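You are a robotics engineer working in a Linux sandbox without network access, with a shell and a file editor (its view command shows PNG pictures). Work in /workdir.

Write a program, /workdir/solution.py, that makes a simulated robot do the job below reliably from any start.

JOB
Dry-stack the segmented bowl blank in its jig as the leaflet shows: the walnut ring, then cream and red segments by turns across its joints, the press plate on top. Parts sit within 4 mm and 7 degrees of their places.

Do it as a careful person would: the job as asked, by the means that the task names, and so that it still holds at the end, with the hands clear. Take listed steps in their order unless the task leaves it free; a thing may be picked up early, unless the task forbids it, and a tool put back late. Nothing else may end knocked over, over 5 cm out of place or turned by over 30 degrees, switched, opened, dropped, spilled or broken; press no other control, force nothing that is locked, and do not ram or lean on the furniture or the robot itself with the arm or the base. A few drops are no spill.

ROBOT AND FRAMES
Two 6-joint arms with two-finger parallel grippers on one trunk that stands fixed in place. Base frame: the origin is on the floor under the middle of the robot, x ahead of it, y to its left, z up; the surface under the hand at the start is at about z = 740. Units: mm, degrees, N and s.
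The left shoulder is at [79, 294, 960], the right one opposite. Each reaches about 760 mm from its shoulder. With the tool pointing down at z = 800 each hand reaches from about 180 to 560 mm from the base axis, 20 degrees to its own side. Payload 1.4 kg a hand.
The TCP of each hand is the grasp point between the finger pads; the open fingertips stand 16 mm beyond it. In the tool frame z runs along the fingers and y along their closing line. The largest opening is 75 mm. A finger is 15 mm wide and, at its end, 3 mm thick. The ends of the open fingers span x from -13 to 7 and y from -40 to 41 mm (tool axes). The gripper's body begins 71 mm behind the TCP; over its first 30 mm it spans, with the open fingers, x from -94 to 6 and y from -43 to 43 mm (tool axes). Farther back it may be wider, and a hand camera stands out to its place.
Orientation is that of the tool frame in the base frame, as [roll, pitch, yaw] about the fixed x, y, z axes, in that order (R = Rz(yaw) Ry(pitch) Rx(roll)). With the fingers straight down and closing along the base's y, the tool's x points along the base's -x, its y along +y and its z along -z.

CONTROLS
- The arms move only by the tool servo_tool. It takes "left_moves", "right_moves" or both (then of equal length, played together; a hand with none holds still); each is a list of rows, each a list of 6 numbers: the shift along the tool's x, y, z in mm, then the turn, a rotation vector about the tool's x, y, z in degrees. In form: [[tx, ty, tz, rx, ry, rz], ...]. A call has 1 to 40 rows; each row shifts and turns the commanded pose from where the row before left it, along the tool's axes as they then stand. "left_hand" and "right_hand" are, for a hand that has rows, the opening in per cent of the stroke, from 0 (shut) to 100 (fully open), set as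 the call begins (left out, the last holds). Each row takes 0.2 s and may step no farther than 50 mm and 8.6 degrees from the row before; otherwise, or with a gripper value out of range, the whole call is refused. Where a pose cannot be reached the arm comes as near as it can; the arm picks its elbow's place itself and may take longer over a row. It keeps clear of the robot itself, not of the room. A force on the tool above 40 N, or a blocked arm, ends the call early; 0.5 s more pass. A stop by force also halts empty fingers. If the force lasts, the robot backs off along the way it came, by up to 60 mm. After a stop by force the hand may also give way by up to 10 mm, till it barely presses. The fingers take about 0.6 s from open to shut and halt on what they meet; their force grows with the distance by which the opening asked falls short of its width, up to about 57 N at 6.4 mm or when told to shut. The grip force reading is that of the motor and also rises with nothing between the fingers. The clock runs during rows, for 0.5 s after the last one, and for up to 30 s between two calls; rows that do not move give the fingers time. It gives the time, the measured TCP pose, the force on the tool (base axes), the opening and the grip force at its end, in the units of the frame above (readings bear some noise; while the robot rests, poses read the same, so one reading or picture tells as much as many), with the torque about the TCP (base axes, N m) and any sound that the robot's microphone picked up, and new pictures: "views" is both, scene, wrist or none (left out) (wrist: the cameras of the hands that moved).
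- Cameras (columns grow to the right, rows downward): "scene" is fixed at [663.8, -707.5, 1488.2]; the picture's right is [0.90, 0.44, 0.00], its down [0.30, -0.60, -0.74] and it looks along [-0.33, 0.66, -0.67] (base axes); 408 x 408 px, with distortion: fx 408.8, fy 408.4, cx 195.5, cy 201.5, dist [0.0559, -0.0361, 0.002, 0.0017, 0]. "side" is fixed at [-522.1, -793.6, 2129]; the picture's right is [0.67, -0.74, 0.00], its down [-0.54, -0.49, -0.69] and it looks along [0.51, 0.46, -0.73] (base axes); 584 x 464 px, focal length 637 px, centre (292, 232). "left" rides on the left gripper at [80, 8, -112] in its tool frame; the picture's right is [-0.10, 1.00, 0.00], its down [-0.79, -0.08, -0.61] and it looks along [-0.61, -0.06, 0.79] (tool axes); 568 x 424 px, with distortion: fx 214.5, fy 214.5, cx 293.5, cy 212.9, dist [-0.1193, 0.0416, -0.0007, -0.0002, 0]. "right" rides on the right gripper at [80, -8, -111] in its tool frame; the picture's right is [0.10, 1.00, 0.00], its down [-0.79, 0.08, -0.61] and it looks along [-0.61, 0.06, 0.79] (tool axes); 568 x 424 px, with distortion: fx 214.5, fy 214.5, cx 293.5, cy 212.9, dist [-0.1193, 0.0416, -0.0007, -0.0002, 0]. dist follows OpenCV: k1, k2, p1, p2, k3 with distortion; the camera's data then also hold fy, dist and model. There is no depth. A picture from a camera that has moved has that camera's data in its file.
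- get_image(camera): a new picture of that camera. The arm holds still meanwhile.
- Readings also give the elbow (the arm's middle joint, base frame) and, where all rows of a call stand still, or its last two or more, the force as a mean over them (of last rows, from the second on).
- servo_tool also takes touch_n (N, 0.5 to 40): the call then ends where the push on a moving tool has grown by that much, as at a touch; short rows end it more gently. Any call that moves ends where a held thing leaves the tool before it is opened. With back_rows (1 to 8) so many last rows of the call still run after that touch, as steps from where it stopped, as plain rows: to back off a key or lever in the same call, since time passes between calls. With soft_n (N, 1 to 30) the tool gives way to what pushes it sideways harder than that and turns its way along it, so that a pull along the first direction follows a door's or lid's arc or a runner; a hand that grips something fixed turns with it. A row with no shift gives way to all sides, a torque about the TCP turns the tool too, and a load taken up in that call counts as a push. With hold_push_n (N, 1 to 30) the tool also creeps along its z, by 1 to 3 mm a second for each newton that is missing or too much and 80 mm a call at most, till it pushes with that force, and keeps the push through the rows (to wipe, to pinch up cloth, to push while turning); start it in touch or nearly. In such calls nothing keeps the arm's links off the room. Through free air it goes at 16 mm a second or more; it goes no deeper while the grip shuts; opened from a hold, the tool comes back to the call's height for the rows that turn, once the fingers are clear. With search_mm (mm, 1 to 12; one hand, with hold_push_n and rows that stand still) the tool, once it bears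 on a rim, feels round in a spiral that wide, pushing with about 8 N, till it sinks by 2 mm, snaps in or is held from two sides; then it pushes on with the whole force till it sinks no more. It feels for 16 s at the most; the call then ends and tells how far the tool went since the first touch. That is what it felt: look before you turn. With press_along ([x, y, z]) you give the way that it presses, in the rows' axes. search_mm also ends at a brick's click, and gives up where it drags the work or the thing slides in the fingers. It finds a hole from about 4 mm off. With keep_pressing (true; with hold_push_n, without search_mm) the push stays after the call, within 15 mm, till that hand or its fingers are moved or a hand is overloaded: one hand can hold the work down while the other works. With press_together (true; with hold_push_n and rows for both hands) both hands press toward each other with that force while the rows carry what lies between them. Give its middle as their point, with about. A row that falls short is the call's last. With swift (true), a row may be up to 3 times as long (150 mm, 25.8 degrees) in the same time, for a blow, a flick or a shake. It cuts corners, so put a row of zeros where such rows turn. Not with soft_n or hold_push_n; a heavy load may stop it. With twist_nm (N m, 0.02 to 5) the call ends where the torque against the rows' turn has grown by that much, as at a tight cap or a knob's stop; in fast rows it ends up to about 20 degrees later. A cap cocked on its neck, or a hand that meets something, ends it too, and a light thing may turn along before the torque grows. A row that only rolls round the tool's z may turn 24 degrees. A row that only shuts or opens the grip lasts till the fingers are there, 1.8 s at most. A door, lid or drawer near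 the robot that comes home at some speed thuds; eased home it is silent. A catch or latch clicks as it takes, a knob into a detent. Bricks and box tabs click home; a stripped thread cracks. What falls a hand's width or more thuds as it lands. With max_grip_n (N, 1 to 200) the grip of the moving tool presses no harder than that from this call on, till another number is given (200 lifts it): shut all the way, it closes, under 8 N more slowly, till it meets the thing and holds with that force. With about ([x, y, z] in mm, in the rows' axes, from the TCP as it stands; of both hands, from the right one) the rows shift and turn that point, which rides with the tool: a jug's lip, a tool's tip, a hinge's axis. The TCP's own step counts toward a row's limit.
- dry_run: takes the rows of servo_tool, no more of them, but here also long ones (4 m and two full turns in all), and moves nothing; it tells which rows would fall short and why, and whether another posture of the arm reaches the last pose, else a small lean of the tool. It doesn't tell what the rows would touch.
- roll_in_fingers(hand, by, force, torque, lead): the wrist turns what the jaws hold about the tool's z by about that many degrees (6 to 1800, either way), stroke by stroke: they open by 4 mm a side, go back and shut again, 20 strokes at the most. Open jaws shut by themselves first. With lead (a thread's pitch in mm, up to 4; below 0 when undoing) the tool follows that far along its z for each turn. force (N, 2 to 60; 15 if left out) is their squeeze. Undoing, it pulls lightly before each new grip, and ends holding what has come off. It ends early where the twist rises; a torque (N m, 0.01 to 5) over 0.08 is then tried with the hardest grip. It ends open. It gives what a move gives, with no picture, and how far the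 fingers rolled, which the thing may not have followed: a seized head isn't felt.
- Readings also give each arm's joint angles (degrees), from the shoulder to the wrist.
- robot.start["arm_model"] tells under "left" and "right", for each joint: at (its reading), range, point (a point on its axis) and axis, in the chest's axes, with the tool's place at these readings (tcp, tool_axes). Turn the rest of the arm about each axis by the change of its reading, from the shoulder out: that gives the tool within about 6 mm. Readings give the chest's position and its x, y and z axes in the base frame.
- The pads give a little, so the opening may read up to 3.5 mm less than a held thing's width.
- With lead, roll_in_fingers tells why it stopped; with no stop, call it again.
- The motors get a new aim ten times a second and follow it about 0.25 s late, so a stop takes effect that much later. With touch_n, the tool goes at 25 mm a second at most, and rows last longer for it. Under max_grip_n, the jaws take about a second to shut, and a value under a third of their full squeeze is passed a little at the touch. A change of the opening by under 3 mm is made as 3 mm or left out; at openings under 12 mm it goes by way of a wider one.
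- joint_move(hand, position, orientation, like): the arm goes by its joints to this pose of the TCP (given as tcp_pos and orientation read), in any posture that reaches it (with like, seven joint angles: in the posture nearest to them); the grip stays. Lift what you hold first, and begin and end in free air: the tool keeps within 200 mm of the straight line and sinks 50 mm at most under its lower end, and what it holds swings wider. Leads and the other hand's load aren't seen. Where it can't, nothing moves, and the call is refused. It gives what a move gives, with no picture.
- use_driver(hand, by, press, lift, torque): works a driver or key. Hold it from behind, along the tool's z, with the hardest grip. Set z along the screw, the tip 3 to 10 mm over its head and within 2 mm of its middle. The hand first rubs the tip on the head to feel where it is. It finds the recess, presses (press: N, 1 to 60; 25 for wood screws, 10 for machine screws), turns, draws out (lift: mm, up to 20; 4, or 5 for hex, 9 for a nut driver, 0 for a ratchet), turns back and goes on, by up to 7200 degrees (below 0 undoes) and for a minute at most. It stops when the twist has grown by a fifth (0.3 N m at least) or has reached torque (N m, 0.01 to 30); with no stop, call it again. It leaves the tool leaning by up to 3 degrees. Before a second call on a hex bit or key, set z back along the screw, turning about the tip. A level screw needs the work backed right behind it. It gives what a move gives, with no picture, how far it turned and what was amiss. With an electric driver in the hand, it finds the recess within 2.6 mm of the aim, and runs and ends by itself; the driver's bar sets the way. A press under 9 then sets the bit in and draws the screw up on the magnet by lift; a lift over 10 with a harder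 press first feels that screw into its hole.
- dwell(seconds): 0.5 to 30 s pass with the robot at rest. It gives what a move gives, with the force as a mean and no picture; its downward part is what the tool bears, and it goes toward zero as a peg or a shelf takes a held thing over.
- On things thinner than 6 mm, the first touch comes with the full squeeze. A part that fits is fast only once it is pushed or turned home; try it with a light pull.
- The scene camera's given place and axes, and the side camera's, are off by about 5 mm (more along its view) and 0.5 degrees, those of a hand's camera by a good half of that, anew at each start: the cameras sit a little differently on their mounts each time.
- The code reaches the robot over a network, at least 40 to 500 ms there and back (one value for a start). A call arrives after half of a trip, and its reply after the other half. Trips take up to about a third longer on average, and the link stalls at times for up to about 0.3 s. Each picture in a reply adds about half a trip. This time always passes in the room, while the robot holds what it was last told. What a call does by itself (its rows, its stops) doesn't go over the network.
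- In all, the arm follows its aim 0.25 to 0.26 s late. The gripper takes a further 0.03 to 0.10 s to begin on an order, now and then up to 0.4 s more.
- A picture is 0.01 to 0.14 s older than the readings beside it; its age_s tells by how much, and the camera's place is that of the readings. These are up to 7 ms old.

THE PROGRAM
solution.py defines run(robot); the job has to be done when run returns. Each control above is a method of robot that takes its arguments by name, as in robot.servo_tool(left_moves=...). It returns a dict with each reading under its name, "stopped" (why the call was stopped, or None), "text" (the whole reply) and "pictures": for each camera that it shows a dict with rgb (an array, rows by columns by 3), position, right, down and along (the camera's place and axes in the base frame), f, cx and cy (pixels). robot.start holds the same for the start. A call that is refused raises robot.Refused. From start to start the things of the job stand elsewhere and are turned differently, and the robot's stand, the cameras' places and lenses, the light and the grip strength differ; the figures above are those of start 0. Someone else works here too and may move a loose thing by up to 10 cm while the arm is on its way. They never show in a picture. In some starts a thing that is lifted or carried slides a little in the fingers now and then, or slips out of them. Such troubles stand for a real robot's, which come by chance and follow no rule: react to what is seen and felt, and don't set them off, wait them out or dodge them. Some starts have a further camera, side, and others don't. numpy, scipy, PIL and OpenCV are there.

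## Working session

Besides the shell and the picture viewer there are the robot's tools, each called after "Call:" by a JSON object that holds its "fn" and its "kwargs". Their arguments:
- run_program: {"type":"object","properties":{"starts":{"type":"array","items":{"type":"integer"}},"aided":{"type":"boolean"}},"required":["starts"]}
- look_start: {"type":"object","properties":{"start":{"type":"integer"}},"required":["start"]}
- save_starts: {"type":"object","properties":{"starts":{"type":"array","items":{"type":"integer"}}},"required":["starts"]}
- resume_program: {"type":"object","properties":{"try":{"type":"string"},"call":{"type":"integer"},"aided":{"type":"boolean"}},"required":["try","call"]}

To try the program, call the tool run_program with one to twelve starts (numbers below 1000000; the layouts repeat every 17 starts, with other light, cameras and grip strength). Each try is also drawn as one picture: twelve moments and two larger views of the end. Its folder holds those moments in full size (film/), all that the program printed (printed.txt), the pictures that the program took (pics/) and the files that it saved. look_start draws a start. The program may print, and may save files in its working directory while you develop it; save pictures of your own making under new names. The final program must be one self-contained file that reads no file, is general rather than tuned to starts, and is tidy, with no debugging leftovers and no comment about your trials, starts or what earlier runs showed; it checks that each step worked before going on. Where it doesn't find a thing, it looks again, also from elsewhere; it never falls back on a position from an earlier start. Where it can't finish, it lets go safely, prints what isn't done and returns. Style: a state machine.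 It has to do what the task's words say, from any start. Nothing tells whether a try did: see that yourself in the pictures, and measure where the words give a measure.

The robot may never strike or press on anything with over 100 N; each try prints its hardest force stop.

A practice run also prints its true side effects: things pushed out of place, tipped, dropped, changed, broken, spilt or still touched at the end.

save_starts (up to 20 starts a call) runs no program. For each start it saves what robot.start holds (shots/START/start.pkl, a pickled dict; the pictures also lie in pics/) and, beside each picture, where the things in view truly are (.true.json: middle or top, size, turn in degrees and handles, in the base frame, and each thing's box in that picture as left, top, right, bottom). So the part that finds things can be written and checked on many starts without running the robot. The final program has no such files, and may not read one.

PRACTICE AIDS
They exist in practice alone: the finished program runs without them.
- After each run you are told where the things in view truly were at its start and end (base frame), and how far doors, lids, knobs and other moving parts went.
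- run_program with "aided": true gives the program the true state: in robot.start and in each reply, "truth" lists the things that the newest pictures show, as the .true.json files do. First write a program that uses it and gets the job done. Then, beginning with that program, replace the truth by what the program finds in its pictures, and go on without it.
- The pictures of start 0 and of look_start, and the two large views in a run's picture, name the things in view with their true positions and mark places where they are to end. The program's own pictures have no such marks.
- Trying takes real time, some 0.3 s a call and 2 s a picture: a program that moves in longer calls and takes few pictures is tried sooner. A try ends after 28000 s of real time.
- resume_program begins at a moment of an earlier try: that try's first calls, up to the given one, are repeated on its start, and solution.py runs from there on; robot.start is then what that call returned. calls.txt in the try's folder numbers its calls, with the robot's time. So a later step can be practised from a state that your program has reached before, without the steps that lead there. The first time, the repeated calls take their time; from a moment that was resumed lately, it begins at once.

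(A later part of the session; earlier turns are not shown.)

```bash
cd /workdir && cat src/60_job.py
```

```text
# ----------------------------------------------------------------- the job

ALONG_PADS = np.array([1, 0, 1, 0, 1, 0])  # the shifts and the turn that shutting fingers leave as they are
HAIR = 1.8 * Z  # a segment is let go this far over its seat, where the soft arm would skid if it pressed
FAILED_RECKONINGS = ValueError, ArithmeticError, cv2.error  # where a picture shows too little to work with


def backed_off(tool, distance):
    """The tool drawn back as nearly upward as the part between its fingers allows."""
    return shift(distance * unit(Z - tool[2, 1] * tool[:3, 1])) @ tool


class Job:
    """The state machine. Each state is a method that returns the next one."""

    JIG_VIEWS = [(170, -100, 0), (145, -70, -20), (150, 0, -35), (200, 0, 0), (145, 70, -20), (170, 100, 0)]
    STACK_VIEWS = [(140, -80, -15), (140, 0, -30), (140, 80, -15)]
    TABLE_VIEWS = [(-20, 400, 0), (-30, 240, 6), (35, 250, 6), (20, 400, 0)]
    MOST_MISHAPS, MOST_MOVES, DRAWS_PER_STEP, PATIENCE = 20, 70, 3, 4

    def __init__(self, robot):
        self.arms = [Arm(robot, name) for name in ('left', 'right')]
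        self.site = Site(self.arms)
        self.move = None
        self.hold = self.first_hold = None  # the held part's pose in the tool's frame: as last seen, as gripped
        self.touched_down = False
        self.jig_drawn, self.draws = np.zeros(3), []
        self.step = next(iter(STEPS))
        self.calibrated = self.surveyed = False
        self.mishaps = self.moves = self.most_seated = self.idle_moves = 0

    def run(self):
        state = self.calibrate
        while state:
            try:
                state = state()
            except (Mishap, *FAILED_RECKONINGS) as mishap:
                print(f'{state.__name__}: {mishap}')
                self.mishaps += 1
                self.surveyed = False
                state = self.recover if self.mishaps < self.MOST_MISHAPS else self.finish

    # ---- states

    def calibrate(self):
        sightings = []
        for arm in self.arms:
            self.use(arm)
            arm.spread_fingers(STROKE)
            for height, roll, lean in self.JIG_VIEWS:
                view, fit = self.look_at_jig(height, roll * arm.side, lean)
                if fit.count > 90 and fit.support > 0.85:
                    sightings.append(Sighting(arm.calibration, arm.q, view, fit))
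        if len(sightings) < len(self.JIG_VIEWS):
            raise Mishap('too few clear views of the jig')
        table = calibrate([arm.calibration for arm in self.arms], sightings)
        for arm in self.arms:
            arm.table = table
        self.site.move_jig(sightings[-1].pose)
        self.calibrated = True
        return self.survey

    def survey(self):
        """Finds every part anew, from ever more sides till all are found."""
        site, views = self.site, []
        site.parts = [part for part in site.parts if site.on_jig(part)]
        for roll in (0, 75, -75):
            for arm in sorted(self.arms, key=lambda arm: arm is not self.arm):
                self.use(arm)
                arm.spread_fingers(STROKE)
                views.append(self.look_at_jig(150, roll, -10)[0])
                arm.spread_fingers(0)
                for yaw, reach, lean in self.TABLE_VIEWS:
                    point = arm_base(arm.side) + reach * direction(yaw * arm.side)
                    arm.travel(arm.vantage(point, 210, roll, lean))
                    views.append(arm.look())
            site.ground = Ground(views, self.arm.table)
            loose = site.find_loose(views)
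            if len(site.parts) + sum(part.merit > 0.72 for part in loose) == sum(map(len, STEPS.values())):
                break
        site.parts += loose
        self.surveyed = True
        return self.plan

    def plan(self):
        site = self.site
        if not self.surveyed:
            return self.survey
        if site.next_step() != self.step:
            return self.verify
        if self.step is None or self.moves == self.MOST_MOVES:
            return self.finish
        seated = len(site.progress()[0])
        if seated > self.most_seated:
            self.most_seated, self.idle_moves = seated, 0
        self.move = self.jig_move()
        if self.move:
            return self.draw_jig
        moves = possible_moves(site, whim=max(self.idle_moves - 1, 0))
        self.move = next((move for move in moves if np.isfinite(move.cost)), None)
        self.moves += 1
        self.idle_moves += 1
        if self.move is None:
            raise Mishap('no part that is needed next can be taken to its place')
        return self.approach

    def verify(self):
        """Looks the stack over from several sides."""
        site = self.site
        self.arm.spread_fingers(STROKE)
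        views = [self.look_at_jig(height, roll * self.arm.side, lean)[0] for height, roll, lean in self.STACK_VIEWS]
        site.align(views)
        exposed = site.exposed()
        doubtful = [part for part in exposed if not site.find_again(views, part)]
        for part in site.parts:
            if part.kind in LENGTHS and part not in exposed and site.in_a_place(part):
                site.gauge(views, part)
        site.find_seated(views)
        lost = [part.kind for part in doubtful if not self.look_for(part)]
        if lost:
            raise Mishap(f"gone from the stack: {', '.join(lost)}")
        self.step = site.next_step()
        return self.plan

    def draw_jig(self):
        """Slides the jig into the arms' reach by its pin, bearing part of its weight."""
        site, move = self.site, self.move
        self.draws.append(self.step)
        self.track_jig(self.hover())
        if site.jig.gap(move.origin[:3, 3]) > 10:
            raise Mishap('the jig has been moved')
        self.reach_for(site.jig.pose @ move.grip)
        self.arm.spread_fingers(0, rows=6)
        self.feel_hold()
        gained = self.arm.haul((move.goal() - site.jig.pose)[:3, 3] * (X + Y), JIG_LIFT)
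        site.move_jig(shift(gained) @ site.jig.pose)
        self.jig_drawn += gained
        self.open_and_leave()
        return self.verify

    def approach(self):
        move, part = self.move, self.move.part
        view = self.hover()
        if self.site.on_jig(part):
            self.track_jig(view)
        if not (self.site.find_again([view], part) or self.look_for(part)):
            raise Mishap(f'the {part.kind} part is not where it was')
        turned = np.linalg.norm(step_between(move.origin, part.pose)[3:])
        return self.grip if turned < 12 and self.can_hold(part.pose, move.grip) else self.plan

    def grip(self):
        move, arm = self.move, self.arm
        tool = move.part.pose @ move.grip
        self.reach_for(tool)
        arm.spread_fingers(0, rows=6)
        miss = step_between(np.eye(4), inverse(arm.pose) @ tool)
        self.hold = self.first_hold = moved(np.eye(4), miss * ALONG_PADS) @ inverse(move.grip)
        self.site.in_hand, self.touched_down = move.part, False
        self.feel_hold()
        arm.glide(backed_off(tool, 24), 7)
        return self.carry

    def carry(self):
        move, arm = self.move, self.arm
        arm.travel(self.tool_for(0 * Z), carry(self.hold, move.part.shape.corners))
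        arm.anchor()
        self.feel_hold()
        if not move.in_jig:
            return self.set_aside
        view = arm.look()
        self.hold = self.first_hold = find_slide(view, move.part.shape, self.first_hold)
        self.take_aim(view)
        swung = np.linalg.norm(step_between(inverse(move.grip), self.hold)[3:])
        if swung > 8 or not self.can_hold(move.goal(), inverse(self.hold), least_room=-1.5):
            raise Mishap('the part cannot be put in its place as it is held')
        return self.fit_plate if move.part.kind == 'plate' else self.fit_segment

    def fit_segment(self):
        """Goes down outside the ring, slides in between the neighbours over the fence, and lowers the part."""
        ledge = WAY_INTO_RING * Y + (FENCE_HEIGHT if self.move.part.kind == 'walnut' else 0) * Z
        above = (ledge + 4.5) * Z
        self.touch_down(ledge)
        self.bring(ledge * Y + above, 1.0)
        self.steer(ledge * Y + above, 0.9)
        self.bring(3 * Y + above, 0.9)
        self.arm.settle(self.tool_for(above), 0.7)
        self.lower(above)
        return self.release

    def fit_plate(self):
        above = (PIN_HEIGHT - 2 * THICKNESS + 3.5) * Z
        self.bring(above, 0.7)
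        self.lower(above)
        return self.release

    def set_aside(self):
        self.bring(22 * Z, 2.0, 4.0)
        self.arm.glide(self.tool_for(-3 * Z), 4)
        return self.release

    def release(self):
        self.move.part.pose = self.arm.pose @ self.hold
        self.hold = self.site.in_hand = None
        self.open_and_leave()
        return self.inspect

    def inspect(self):
        """Checks that the part lies where it was put and that the others in the jig still do."""
        site, arm, part = self.site, self.arm, self.move.part
        if not self.move.in_jig:
            arm.glide(arm.lifted(arm.pose))
            if not (site.find_again([arm.look()], part) or self.look_for(part)):
                raise Mishap(f'the {part.kind} part is not where it was put')
            return self.plan
        view, _ = self.look_at_jig(135, np.clip(arm.side * arm.q[5], -100, 100), 0)
        seen = {other: site.measure_near([view], other, site.others(other))
                for other in site.exposed() if site.shows(view, other)}
        if part not in seen or not all(found.merit > FAIR and site.in_a_place(found) for found in seen.values()):
            return self.verify
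        for other, found in seen.items():
            other.pose = found.pose
        return self.plan

    def recover(self):
        """Takes a part that is still held to a free spot; otherwise frees the hand."""
        arm, move = self.arm, self.move
        if self.hold is not None and self.feels_part():
            spots = Options.on_table(self.site, move.part, Grips([inverse(self.hold)], [0], move.width), move.origin)
            efforts = spots.efforts[:, self.arms.index(arm), 0]
            move.aim_at(spots, efforts.argmin() if np.isfinite(efforts).any() else -1)
            return self.carry
        if self.hold is not None:
            self.site.parts.remove(move.part)
            self.hold = self.site.in_hand = None
        if 5 < arm.opening < STROKE - 2 * FINGER_ROOM and arm.squeeze > 5:
            arm.spread_fingers(arm.opening + 2 * FINGER_ROOM)
        arm.glide(arm.lifted(backed_off(arm.pose, 15)), 7)
        return self.verify if self.calibrated else self.calibrate

    def finish(self):
        for step in (self.let_go, *(arm.park for arm in self.arms)):
            try:
                step()
            except Mishap as mishap:
                print(f'finish: {mishap}')
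        empty = self.site.progress()[1] if self.site.jig else STEPS
        for kind, places in empty.items():
            print(f'not done: {len(places)} x {kind} not in place')
        if not empty:
            print('The blank is stacked and the press plate is on.')

    # ---- steps that states share

    def use(self, arm):
        for other in self.arms:
            if other is not arm:
                other.park()
        self.arm = arm

    def look_at_jig(self, height, roll, lean):
        """A view of the jig and its fit; where the jig isn't seen, it is sought all over the table."""
        arm, site = self.arm, self.site
        poses = [arm.vantage(site.jig.position, height, roll, lean)] if site.jig else []
        poses += [arm.vantage(np.array([330, y, 0]), 250, side_roll) for side_roll in (0, 70) for y in (100, -50, 250)]
        for pose in poses:
            arm.travel(pose)
            view = arm.look()
            fit = site.track_jig(view) if self.calibrated else find_jig(view, site.jig and site.jig.pose)
            if fit:
                site.move_jig(fit.pose)
                return view, fit
        raise Mishap('the jig is not to be seen')

    def track_jig(self, view):
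        if not self.site.track_jig(view):
            raise Mishap('the jig is not where it was')

    def look_for(self, part):
        """Looks for a part from straight above, from up to three sides, and forgets it if it isn't there."""
        merit = 0.0
        for roll in (0, 80, -80):
            if merit < FAIR:
                view = self.arm.look_down_on(part.position, roll)
                if self.site.on_jig(part):
                    self.track_jig(view)
                merit = self.site.find_again([view], part, max(merit, DOUBTFUL)) or merit
        if not merit:
            self.site.parts.remove(part)
        return merit > 0

    def jig_move(self):
        """A move of the jig into the arms' reach: by no more than its leeway, unless the job is stuck."""
        site = self.site
        way = site.way_for_jig(self.jig_drawn, JIG_LEEWAY if self.idle_moves < self.PATIENCE else np.inf)
        if way is None or self.draws.count(self.step) == self.DRAWS_PER_STEP:
            return None
        grips, end = Grips.of(site.jig), shift(way) @ site.jig.pose
        move = Move(site.jig, Options.as_it_lies(site, site.jig, grips),
                    Options(site, grips, [end], [site.effort(end, grips, [])]))
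        return move if np.isfinite(move.cost) else None

    def hover(self):
        """Takes the open hand to above the part that is to be moved, and looks."""
        move = self.move
        self.use(move.arm)
        move.arm.spread_fingers(move.width + 2 * FINGER_ROOM)
        move.arm.travel(move.part.pose @ move.grip)
        move.arm.anchor()
        return move.arm.look()

    def reach_for(self, tool):
        """Brings the open fingers down round a part."""
        above = backed_off(tool, 26)
        self.arm.travel(tool)
        self.arm.glide(above)
        self.arm.settle(above, 2.0, 3.0)
        self.arm.glide(tool, 7)
        miss = step_between(self.arm.pose, tool)
        if miss[2] > -5:
            miss = self.arm.settle(tool, 1.8, 1.2)
        if np.linalg.norm(miss[:3]) > 4:
            raise Mishap('the fingers are blocked on their way to the part')

    def open_and_leave(self):
        self.arm.spread_fingers(self.move.width + 2 * FINGER_ROOM)
        self.arm.glide(backed_off(self.arm.pose, 28), 6)

    def let_go(self):
        """Lowers what is still held till it rests on something, and lets go."""
        if self.hold is not None and self.feels_part():
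            down = (-4 * self.arm.pose[2, :3]).tolist() + [0.0] * 3
            try:
                self.arm.send([down] * 30, touch_n=6)
            except Mishap:
                pass
            self.arm.anchor()
            self.open_and_leave()

    def can_hold(self, pose, grip, least_room=0.0):
        grips = Grips([grip], [0], self.move.width)
        effort = self.site.effort(pose, grips, self.site.others(self.move.part), least_room=least_room, leeway=3)
        return np.isfinite(effort[self.arms.index(self.arm), 0])

    def feels_part(self):
        return 4 < self.arm.opening < self.move.width + 6

    def feel_hold(self):
        if not self.feels_part():
            raise Mishap(f'the fingers do not hold the {self.move.part.kind} part')

    def take_aim(self, view):
        """Tells from the view where the jig is and, till a touch has told it better, how the part is held."""
        self.feel_hold()
        part = self.move.part
        others = [other for other in self.site.parts if other is not part and other.gap(view.tool[:3, 3]) < 80]
        prior = view.tool @ self.first_hold, hold_doubt(view.tool), others
        fit = max(locate(view, part.shape, *prior), refine(view, part.shape, view.tool @ self.hold, *prior),
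                  key=lambda fit: fit.support)
        if fit.support < 0.5 and fit.count >= FEWEST_PIECES:
            raise Mishap('the part lies askew in the fingers')
        if fit.support > 0.65 and not self.touched_down:
            self.hold = inverse(view.tool) @ fit.pose
        part.pose = view.tool @ self.hold
        self.track_jig(view)

    def touch_down(self, ledge):
        """Rests the part on a ledge. Its height there tells how far it is from the camera, as no picture does."""
        for _ in range(3):
            self.bring(WAY_INTO_RING, 1.3, 3.5)
            self.arm.set_down(self.tool_for(ledge), 7.0, 2.0)
            view = self.arm.look()
            self.take_aim(view)
            held = view.tool @ self.hold
            miss, sight = (held - self.move.goal(ledge))[:3, 3], held[:3, 3] - view.eye
            if np.hypot(*miss[:2]) < 4.5 and abs(miss[2]) < 7:
                self.hold = inverse(view.tool) @ shift(-sight * miss[2] / sight[2]) @ held
                self.touched_down = True
                return
            self.arm.glide(shift(15 * Z) @ self.arm.pose, 4)
        raise Mishap('the part does not come to rest beside its place')

    def tool_for(self, offset):
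        """The tool's pose that has the held part at this offset from its goal."""
        return self.move.goal(offset) @ inverse(self.hold)

    def bring(self, offset, level, height=2.0):
        tool = self.tool_for(offset)
        self.arm.glide(tool, 12 if np.linalg.norm((tool - self.arm.pose)[:3, 3]) > 20 else 4)
        miss = self.arm.settle(tool, level, height)
        if np.hypot(*miss[:2]) > 4 or abs(miss[2]) > 2.5 * height:
            raise Mishap('the part is blocked on its way')

    def steer(self, offset, level):
        """Corrects the held part's place by pictures till it is within the tolerance."""
        for _ in range(3):
            self.take_aim(self.arm.look())
            miss = step_between(self.arm.pose, self.tool_for(offset))
            if np.linalg.norm(miss) > 5:
                self.bring(offset, level)
                continue
            if np.hypot(*miss[:2]) > 1.3 * level:
                self.arm.settle(self.tool_for(offset), level)
            if np.hypot(*miss[:2]) < 2.2 * level:
                return

    def lower(self, above):
        """Takes the part down to just over its seat, and aims anew if it is held up on the way."""
        for attempt in range(3):
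            if attempt:
                self.bring(above, 0.7)
            if self.move.part.kind == 'plate':
                self.steer(above, 0.5)
                self.arm.glide(self.tool_for(-6 * Z), 3)
                self.arm.relax()
            else:
                self.steer(above, 0.9)
                if np.linalg.norm((self.tool_for(HAIR) - self.arm.pose)[:3, 3]) > 3.5:
                    self.arm.glide(self.tool_for(HAIR), 3)
                self.arm.settle(self.tool_for(HAIR), 0.6, 1.4)
            self.feel_hold()
            miss = step_between(self.tool_for(0 * Z), self.arm.pose)
            if miss[2] < 4 + 0.5 * attempt and np.hypot(*miss[:2]) < 1.6 + 0.5 * attempt:
                return
        raise Mishap('the part does not go down into its place')


def run(robot):
    Job(robot).run()
```

```bash
cd /workdir && cat src/50_planning.py
```

```text
# ---------------------------------------------------------------- planning

FINGER_ROOM = 7.0
WAY_INTO_RING = 12 * Y + 22 * Z
AWKWARD, DETOUR, UPSIDE_DOWN, HOPELESS = 4.0, 4.0, 7.0, 25.0  # costs
LOWER_RADIUS, UPPER_RADIUS = 45.9, 53.5
JIG_NEAREST, JIG_FARTHEST, JIG_NEAR_ENOUGH = 295.0, 440.0, 42.0
JIG_LEEWAY, JIG_LIFT = 49.5, 15.0


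def ring_places(radius, height, angles):
    return [turn((angle - 90) * Z) @ shift([0, radius, height + THICKNESS / 2]) for angle in angles]


# The leaflet's steps, each with its places in the jig's frame.
STEPS = {'walnut': ring_places(LOWER_RADIUS, 0, np.arange(0, 360, 45)),
         'cream': ring_places(UPPER_RADIUS, THICKNESS, np.arange(22.5, 360, 90)),
         'red': ring_places(UPPER_RADIUS, THICKNESS, np.arange(67.5, 360, 90)),
         'plate': [shift(2 * THICKNESS * Z)]}


def finger_sections(heights, spacing):
    """Points of a finger's gripping face, as x, z and the finger's thickness there."""
    points = []
    for z in heights:
        back, thick = (np.interp(-z, -FINGER[:, 0], FINGER[:, k]) for k in (1, 2))
        for share in np.linspace(0, 1, int((FINGER_FRONT - back) / spacing) + 2):
            points.append([back + share * (FINGER_FRONT - back), z, thick * (1 + share) / 2])
    return np.array(points)


FINGERTIP = finger_sections(np.arange(TIP, -10, -1), 1.0) @ [[1, 0, 0], [0, 0, 1], [0, 0, 0]]
FINGER_POINTS = np.vstack([finger_sections(np.arange(TIP, -6, -3.5), 7), finger_sections(np.arange(-10, -60, -8), 12)])
PALM_POINTS = np.array(list(itertools.product(np.linspace(-95, 8, 9), np.linspace(-45, 45, 8), [-52])))


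def hand_points(width):
    """Points of the hand's surface, with the fingers both shut on this width and open."""
    x, z, thick = FINGER_POINTS.T
    fingers = [np.c_[x, side * y, z] for side in (1, -1) for y in (width / 2 + 0 * x, width / 2 + FINGER_ROOM + thick)]
    return np.vstack([CAMERA, *PALM, PALM_POINTS, *fingers])


def upright(part):
    return part.kind in LENGTHS and part.tilt > 55


def upright_frame(part):
    """For a segment that stands on a narrow face: its y is across the broad faces and its z is up."""
    up = unit(part.pose[2, :3] * [1, 1, 0])
    frame = np.eye(4)
    frame[:3, :3] = np.array([np.cross(Z, up), Z, up]).T
    return frame


SEGMENT_DEPTHS = {14.5: 0.0, 10.8: 0.7, 7.5: 2.5}  # with their costs
SEGMENT_SLIDES = [0, -4, 4, -9, 9]
SPINS = [turn(yaw * Z) for yaw in range(0, 180, 20)]


class Grips:
    """Ways to hold a part: poses of the tool in the part's frame, and how awkward each is.

    Only a square grip holds a part truly enough to put it in the jig.
    """

    def __init__(self, tools, costs, width, square=False):
        self.tools, self.costs, self.width, self.square = np.array(tools), np.array(costs), width, square

    @classmethod
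    def of(cls, part, whim=0):
        """Across a segment, or from any side on the knob or pin of something round."""
        frame = upright_frame(part) if upright(part) else np.eye(4)
        top = frame @ shift((part.shape.corners @ frame[:3, 2]).max() * Z)
        if part.kind not in LENGTHS:
            depth = 20.0 if part.kind == 'plate' else 12.0
            return cls.across([top @ spin for spin in SPINS], WIDTHS[part.kind], {depth: 0}, [0], whim, True)
        width = THICKNESS if upright(part) else WIDTHS[part.kind]
        return cls.across([top], width, SEGMENT_DEPTHS, SEGMENT_SLIDES, whim, not upright(part))

    @classmethod
    def rough(cls, part, whim):
        """For a segment that is hard to get at: on its outermost corners along one level line or another."""
        depths = {depth: cost + DETOUR for depth, cost in SEGMENT_DEPTHS.items()}
        for spin in SPINS:
            corners = carry(inverse(spin), part.corners - part.position)
            y = corners[:, 1]
            ends = corners[y < y.min() + 7], corners[y > y.max() - 7]
            top = [np.mean([end[:, 0].mean() for end in ends]), (y.min() + y.max()) / 2,
                   min(end[:, 2].max() for end in ends)]
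            frame = inverse(part.pose) @ shift(part.position) @ spin @ shift(top)
            yield cls.across([frame], np.ptp(y), depths, SEGMENT_SLIDES[:3], whim)

    @classmethod
    def across(cls, frames, width, depths, slides, whim, square=False):
        """The fingers close along a frame's y, with their tips at various depths below its origin."""
        tools, costs = [], []
        for frame, side, lean, depth in itertools.product(frames, (0, 180), range(-30, 41, 10), depths):
            tool = turn(side * Z) @ turn(-lean * Y) @ FINGERS_DOWN
            x, _, z = carry(tool, FINGERTIP).T
            touching = x[z < z.min() + min(depth, 12)]
            middle = (touching.min() + touching.max()) / 2
            tools += [frame @ shift([slide - middle, 0, -depth - z.min()]) @ tool for slide in slides]
            costs += [(lean / 18) ** 2 + depths[depth] + (slide / 6) ** 2 for slide in slides]
        return cls(tools, costs + min(whim, 4) * np.random.default_rng(whim).random(len(costs)), width, square)

    def grazing(self):
        """A cost for how far each grip lowers the camera, which then sees the jig poorly."""
        return (np.minimum(self.tools[:, 2, 0], 0) / 0.2) ** 2


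class Site:
    """What is known of the table: the jig, the parts and the ground."""

    def __init__(self, arms):
        self.arms = arms
        self.jig = self.ground = self.in_hand = None
        self.parts = []

    def others(self, part):
        return [thing for thing in [self.jig, *self.parts] if thing is not part]

    def on_jig(self, part):
        return (part is not self.in_hand and self.jig.gap(part.position) < JIG_RADIUS + 15
                and part.corners[:, 2].max() > self.jig.position[2] + 8)

    def load(self):
        """What lies on the jig, in the jig's frame."""
        return [Thing(part.kind, inverse(self.jig.pose) @ part.pose) for part in self.parts if self.on_jig(part)]

    def find_loose(self, views):
        """The parts that the views show besides the known ones, no more of a kind than there are."""
        known, table, found = self.others(None), self.ground.table, []
        heights = table + np.array([17, 37, 56] if self.parts else [17, 37])
        for kind in filter(self.missing, STEPS):
            seen = find_plates(views) if kind == 'plate' else find_segments(views, kind, known, heights)
            found += seen[:self.missing(kind)]
        for part in found:
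            level = self.levelled(part)
            part.pose = part.pose if level is None else level
        return found

    def move_jig(self, pose):
        for part in [part for part in self.parts if self.on_jig(part)]:
            part.pose = pose @ inverse(self.jig.pose) @ part.pose
        self.jig = Thing('jig', pose)

    def track_jig(self, view):
        """The fit of the jig where it stood, or else round there. Under the upper ring its fence tells no yaw."""
        load, loose = self.load(), [part for part in self.parts if not self.on_jig(part)]
        level = shift([*self.jig.position[:2], view.table + JIG_HEIGHT]) @ turn(heading(self.jig.pose[:3, 0]) * Z)
        yaw_doubt = 0.05 if any(part.position[2] > THICKNESS for part in load) else 1.0
        rough = locate(view, loaded_jig(load), level, spread(2.5, 2.5, 1.2, 0.4, 0.4, yaw_doubt), loose).pose
        fit = refine(view, self.jig.shape, rough, rough, spread(0.5, 0.5, 0.4, 0.15, 0.15, yaw_doubt / 2),
                     loose + [Thing(part.kind, rough @ part.pose) for part in load])
        if fit.support < 0.7:
            fit = find_jig(view, level, load)
        if fit:
            self.move_jig(fit.pose)
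        return fit

    def align(self, views):
        """Follows a turn of the jig, and makes the views agree on where it stands."""
        turned = np.median([find_turn(view, self.load(), self.jig.pose) for view in views])
        if abs(turned) > 0.7:
            self.move_jig(self.jig.pose @ turn(turned * Z))
        for view, fit in [(view, self.track_jig(view)) for view in views]:
            if fit:
                view.correct(self.jig.pose @ inverse(fit.pose))

    def levelled(self, part):
        """The pose of a part that lies flat on the ground, the jig or the lower ring, at its true height; else None."""
        if self.on_jig(part):
            floors = self.jig.position[2] + THICKNESS * np.arange(3)
        else:
            floors = [part.position[2] - self.ground.distance(part.position)]
        for height in floors - part.shape.corners[:, 2].min():
            if part.tilt < 6 and abs(part.position[2] - height) < (4.5 if self.on_jig(part) else 6.5):
                return shift([*part.position[:2], height]) @ turn(heading(part.pose[:3, 0]) * Z)
        return None

    def measure_near(self, views, part, others):
        """The best reading of a part about where it should be."""
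        kind, level = part.kind, self.levelled(part)
        pose = part.pose if level is None else level
        stacked = level is not None and self.on_jig(part) and kind in LENGTHS
        if kind == 'plate':
            doubts = [spread(4, 4, 2.5, 1, 1, 0.1)]
        elif stacked:
            doubts = [spread(off, off, 0.4, 0.4, 0.4, 1.6 * off) for off in (1.3, 4)]
        else:
            doubts = [lie_doubt(pose, 4, 2) if level is None else spread(4, 4, 0.8, 0.3, 0.3, 6)]
        guesses = [confirm(views, kind, pose, doubts[0], others)]
        if guesses[0].merit < SURE or not stacked:
            guesses += [confirm(views, kind, locate(view, part.shape, pose, doubt, others).pose, doubts[0], others,
                                0.05 * (rank + stacked)) for view in views for rank, doubt in enumerate(doubts)]
        return best_of(guesses)

    def measure(self, views, part):
        """The best reading of a known part: about where it should be, or else near there and lying anyhow."""
        others = self.others(part)
        found = self.measure_near(views, part, others)
        if part.kind == 'plate' or found.merit > (FAIR if self.on_jig(part) else SURE):
            return found
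        guesses = [confirm(views, part.kind, seed.pose, lie_doubt(seed.pose, 2, 2), others) for view in views
                   for seed in guess_segments(view, part.kind, others, [part.position[2]], part.position)]
        if guesses:
            guess = self.measure_near(views, best_of(guesses), others)
            guess.merit -= 0.1
            return best_of([found, guess])
        return found

    def shows(self, view, part):
        """Whether the view shows enough of a part to judge it by."""
        return (view.shows(view.project(part.corners)).mean() > 0.8
                and Outline(view, part.shape, part.pose, self.others(part)).count > 11)

    def find_again(self, views, part, least=FAIR):
        """Measures a known part anew by those views that show it. Returns the merit, or 0 if that is too low."""
        showing = [view for view in views if self.shows(view, part)]
        found = showing and self.measure(showing, part)
        if not found or found.merit < least:
            return 0.0
        part.pose = found.pose
        return found.merit

    def exposed(self):
        """The parts on the jig that nothing covers."""
        return [part for part in self.parts if self.on_jig(part) and not any(
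            other.position[2] > part.position[2] + 6 and other.gap(part.position) < other.shape.radius + 5
            for other in self.parts)]

    def gauge(self, views, part):
        """Follows a covered segment's slide into or out of the ring by what still shows of its edges."""
        slides = np.outer(np.arange(-7, 4, 0.5), np.r_[part.pose[:3, 1], 0, 0, 0])
        outlines = [(view, Outline(view, part.shape, part.pose, self.others(part))) for view in views]
        count = sum(outline.count for _, outline in outlines)
        if count >= FEWEST_PIECES:
            score = sum(outline.count * outline.match(view, slides, 0.8) for view, outline in outlines if outline.count)
            if score.max() / count > max(score[~slides.any(1)].item() / count + 0.25, 0.6):
                part.pose = moved(part.pose, slides[score.argmax()])

    def missing(self, kind):
        return len(STEPS[kind]) - sum(part.kind == kind for part in self.parts)

    def find_seated(self, views):
        """Looks for missing parts in the empty places."""
        for kind, places in self.progress()[1].items():
            for part in (Thing(kind, self.jig.pose @ place) for place in places if self.missing(kind)):
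                showing = [view for view in views if self.shows(view, part)]
                if showing and all(other.distance(part.position) > 7.5 for other in self.parts):
                    part = self.measure_near(showing, part, self.others(part))
                    if part.merit > FAIR and self.in_a_place(part):
                        self.parts.append(part)

    def out_of_reach(self, place):
        """How far a jig at this place is from where the hands work well all round it."""
        reach = min(np.hypot(*(place - arm_base(arm.side))[:2]) for arm in self.arms)
        return max(reach - JIG_FARTHEST, JIG_NEAREST - place[0], 0)

    def way_for_jig(self, drawn, leeway):
        """The shift over free ground that brings the jig best into reach; None where there is little to gain.

        Added to what it has been drawn, the shift stays within the leeway if that brings the jig near enough.
        """
        def free(way):
            rim = here + way + (JIG_RADIUS + 2) * np.c_[COMPASS, 0 * COMPASS[:, 0]]
            return (np.ptp(self.ground.distance(rim)) < 1
                    and all(part.gap(here + way) > JIG_RADIUS + part.shape.radius for part in loose))

        here, loose = self.jig.position, [part for part in self.parts if not self.on_jig(part)]
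        ways = [0 * Z] + [way for angle in range(0, 360, 10)
                          for way in itertools.takewhile(free, np.outer(range(14, 140, 5), direction(angle)))]
        modest = [way for way in ways if np.linalg.norm(drawn + way) <= max(leeway, np.linalg.norm(drawn))
                  and self.out_of_reach(here + way) < JIG_NEAR_ENOUGH]
        way = min(modest or ways, key=lambda way: self.out_of_reach(here + way) + 0.3 * np.linalg.norm(way))
        return way if self.out_of_reach(here + way) < self.out_of_reach(here) - 10 else None

    def sits(self, part, place):
        miss = step_between(place, inverse(self.jig.pose) @ part.pose)
        turned = miss[3:5] if part.kind == 'plate' else miss[3:]
        return np.hypot(*miss[:2]) < 2.5 and abs(miss[2]) < 3.5 and np.linalg.norm(turned) < 5

    def in_a_place(self, part):
        return any(self.sits(part, place) for place in STEPS[part.kind])

    def progress(self):
        """The parts that sit in their places on sound footing, and the empty places of each step."""
        seated, empty, gaps = [], {}, []
        for kind, places in STEPS.items():
            empty[kind] = []
            for place in places:
                part = next((part for part in self.parts if part.kind == kind and self.sits(part, place)), None)
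                reach = 70 if kind == 'plate' else 30
                if part and not any(gap[2] < place[2, 3] - 5 and np.hypot(*(gap - place[:3, 3])[:2]) < reach
                                    for gap in gaps):
                    seated.append(part)
                else:
                    empty[kind].append(place)
                    gaps.append(place[:3, 3])
        return seated, {kind: places for kind, places in empty.items() if places}

    def next_step(self):
        return next(iter(self.progress()[1]), None)

    def clearance(self, tools, width, obstacles):
        points = carry(tools, hand_points(width))
        room = self.ground.distance(points)
        for thing in obstacles:
            low, high = thing.corners.min(0) - 6, thing.corners.max(0) + 6
            near = np.all((points > low) & (points < high), -1)
            if near.any():
                room[near] = np.minimum(room[near], thing.distance(points[near]))
        return room.min(1)

    def effort(self, pose, grips, obstacles, way_in=25 * Z, least_room=0.8, leeway=0):
        """For each arm and grip, how hard it is to hold the part at this pose; infinite where it can't be."""
        tools, opening = pose @ grips.tools, grips.width + 2 * FINGER_ROOM
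        effort = np.max([[arm.strain(shift(way) @ tools, opening, leeway) for arm in self.arms]
                         for way in (0 * Z, way_in)], axis=0)
        reached = (effort < HOPELESS).any(0)
        if reached.any():
            near = [thing for thing in obstacles if thing.gap(pose[:3, 3]) < 150 + thing.shape.radius]
            room = self.clearance(tools[reached], grips.width, near)
            effort[:, reached] += np.where(room > least_room, 2 * ramp(room, 4, 0) ** 2, np.inf)
        return np.where(effort < HOPELESS, effort, np.inf)

    def top_side(self, part):
        """A segment that has tumbled off a tray has its top away from it: 1 or -1 along its z, 0 if unknown."""
        steps = np.outer(np.arange(15, 60, 5), part.pose[:3, 2] * (X + Y))
        drop = np.sum(self.ground.distance(part.position + steps) - self.ground.distance(part.position - steps))
        return np.sign(round(drop)) if upright(part) else 0

    def free_spots(self, part, count=10):
        """Level places with room for the part and the fingers, nearest to its way to the jig first."""
        need = 8 + part.shape.radius
        free = self.ground.room > need
        for thing in self.others(part):
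            free &= np.linalg.norm(GRID - thing.position[:2], axis=-1) > need + 4 + min(thing.shape.radius, JIG_RADIUS)
        places = GRID[free & (GRID[..., 0] > 245)]
        reach = np.max([np.linalg.norm(places - arm_base(arm.side)[:2], axis=1) for arm in self.arms], axis=0)
        detour = sum(np.linalg.norm(places - thing.position[:2], axis=1) for thing in (part, self.jig))
        spots = []
        for place in places[np.argsort(detour + 3 * np.maximum(reach, 440))]:
            if all(np.hypot(*(place - spot[:2])) > 40 for spot in spots):
                spots.append(np.r_[place, -self.ground.distance(np.r_[place, 0])])
                if len(spots) == count:
                    break
        return spots


def set_down_poses(part, spot):
    """Poses in which to let go of the part there; an upright one is tilted so far that it falls flat."""
    turns = [turn(tilt * X) @ inverse(upright_frame(part)) for tilt in (55, -55)] if upright(part) else [np.eye(4)]
    rise = [(3 if upright(part) else 0) - carry(pose, part.shape.corners)[:, 2].min() for pose in turns]
    return [shift(spot + up * Z) @ turn(yaw * Z) @ pose for pose, up in zip(turns, rise) for yaw in range(0, 360, 30)]


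class Options:
    """Poses that a part might have, with the effort for each pose, arm and grip."""

    def __init__(self, site, grips, poses, efforts, in_jig=False):
        self.site, self.grips, self.poses, self.efforts, self.in_jig = site, grips, poses, np.array(efforts), in_jig
        self.least = (self.efforts + grips.costs).min()

    @classmethod
    def as_it_lies(cls, site, part, grips):
        obstacles = site.others(part)
        return cls(site, grips, [part.pose], [site.effort(part.pose, grips, obstacles)])

    @classmethod
    def in_place(cls, site, kind, place, grips, obstacles):
        """A segment in its place, or the plate turned in any way."""
        poses = [site.jig.pose @ place @ spin for spin in (SPINS if kind == 'plate' else SPINS[:1])]
        efforts = [site.effort(pose, grips, obstacles, pose[:3, :3] @ WAY_INTO_RING) for pose in poses]
        return cls(site, grips, poses, efforts + grips.grazing(), in_jig=True)

    @classmethod
    def on_table(cls, site, part, grips, fallback):
        """The part at free spots, best at the first ones and with its top up; failing these, at the fallback pose."""
        top = site.top_side(part)
        choices = [(pose, 0.1 * rank + UPSIDE_DOWN * (top * pose[2, 2] < 0))
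                   for rank, spot in enumerate(site.free_spots(part)) for pose in set_down_poses(part, spot)]
        choices.append((fallback, HOPELESS))
        efforts = [cost + site.effort(pose, grips, site.others(part)) for pose, cost in choices]
        return cls(site, grips, [pose for pose, _ in choices], efforts)


class Move:
    """The easiest way to take a part from where it lies to one of the poses offered."""

    def __init__(self, part, start, end):
        total = start.efforts[0] + end.efforts.min(0) + start.grips.costs
        arm, grip = np.unravel_index(total.argmin(), total.shape)
        self.part, self.origin, self.site, self.cost = part, part.pose, start.site, total.min()
        self.arm, self.grip, self.width = self.site.arms[arm], start.grips.tools[grip], start.grips.width
        self.aim_at(end, end.efforts[:, arm, grip].argmin())

    def aim_at(self, options, choice):
        self.choice, self.in_jig = choice, options.in_jig
        self.end = (inverse(self.site.jig.pose) if self.in_jig else np.eye(4)) @ options.poses[choice]

    def goal(self, offset=0 * Z):
        """The part's pose at its end, or off it: along its place's axes in the jig, else along the base's."""
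        return self.site.jig.pose @ self.end @ shift(offset) if self.in_jig else shift(offset) @ self.end


def ways_to_take(site, part, whim):
    """The usual grips and, where these are hard, rough ones; the easiest kind first."""
    ways = [Options.as_it_lies(site, part, Grips.of(part, whim))]
    if ways[0].least > AWKWARD and part.kind in LENGTHS:
        rough = (Options.as_it_lies(site, part, grips) for grips in Grips.rough(part, whim))
        ways += [way for way in rough if np.isfinite(way.least)]
    return sorted(ways, key=lambda way: way.least)[:5]


def move_aside(site, part, start, place=None):
    """A move to a free spot, and the cost of going on from there to the place."""
    spots = Options.on_table(site, part, start.grips, part.pose)
    onward = np.zeros(len(spots.poses))
    if place:
        onward = (spots.efforts + place.efforts.min(0) + start.grips.costs).min((1, 2))
    spots.efforts += onward[:, None, None]
    move = Move(part, start, spots)
    return move, onward[move.choice]


def possible_moves(site, whim):
    """Moves that bring the job on, the best first. `whim` varies the choice of grips after a failure."""
    seated, empty = site.progress()
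    kind, places = next(iter(empty.items()))
    loose = [part for part in site.parts if part not in seated]
    strays = sorted((part for part in loose if site.on_jig(part)), key=lambda part: -part.position[2])
    wanted = strays or [part for part in loose if part.kind == kind]
    ways = {part: ways_to_take(site, part, whim) for part in wanted}
    starts = {part: ways[part][0] for part in wanted}
    ready = [part for part in wanted if part.kind == kind and len(strays) < 2 and starts[part].grips.square]
    if ready:
        obstacles = [thing for thing in site.others(None) if thing not in strays]
        ends = [Options.in_place(site, kind, place, starts[ready[0]].grips, obstacles) for place in places]
        moves = [[Move(part, starts[part], end) for end in ends] for part in ready]
        costs = np.array([[move.cost for move in row] for row in moves])
        relayed = np.array([[starts[part].least + end.least + DETOUR for end in ends] for part in ready])
        apart = [3.0 * all(part.gap(end.poses[0][:3, 3]) > 45 for part in seated) for end in ends]
        pairs = zip(*linear_sum_assignment(np.minimum(costs, relayed).clip(0, 99)))
        for i, j in sorted(pairs, key=lambda pair: min(costs[pair], relayed[pair]) + apart[pair[1]]):
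            if relayed[i, j] < costs[i, j]:
                relay, onward = move_aside(site, ready[i], starts[ready[i]], ends[j])
                if onward < costs[i, j] - DETOUR / 2:
                    yield relay
            yield moves[i][j]
    for part in wanted:
        if part in strays or part not in ready:
            yield min((move_aside(site, part, way)[0] for way in ways[part]), key=lambda move: move.cost)
```

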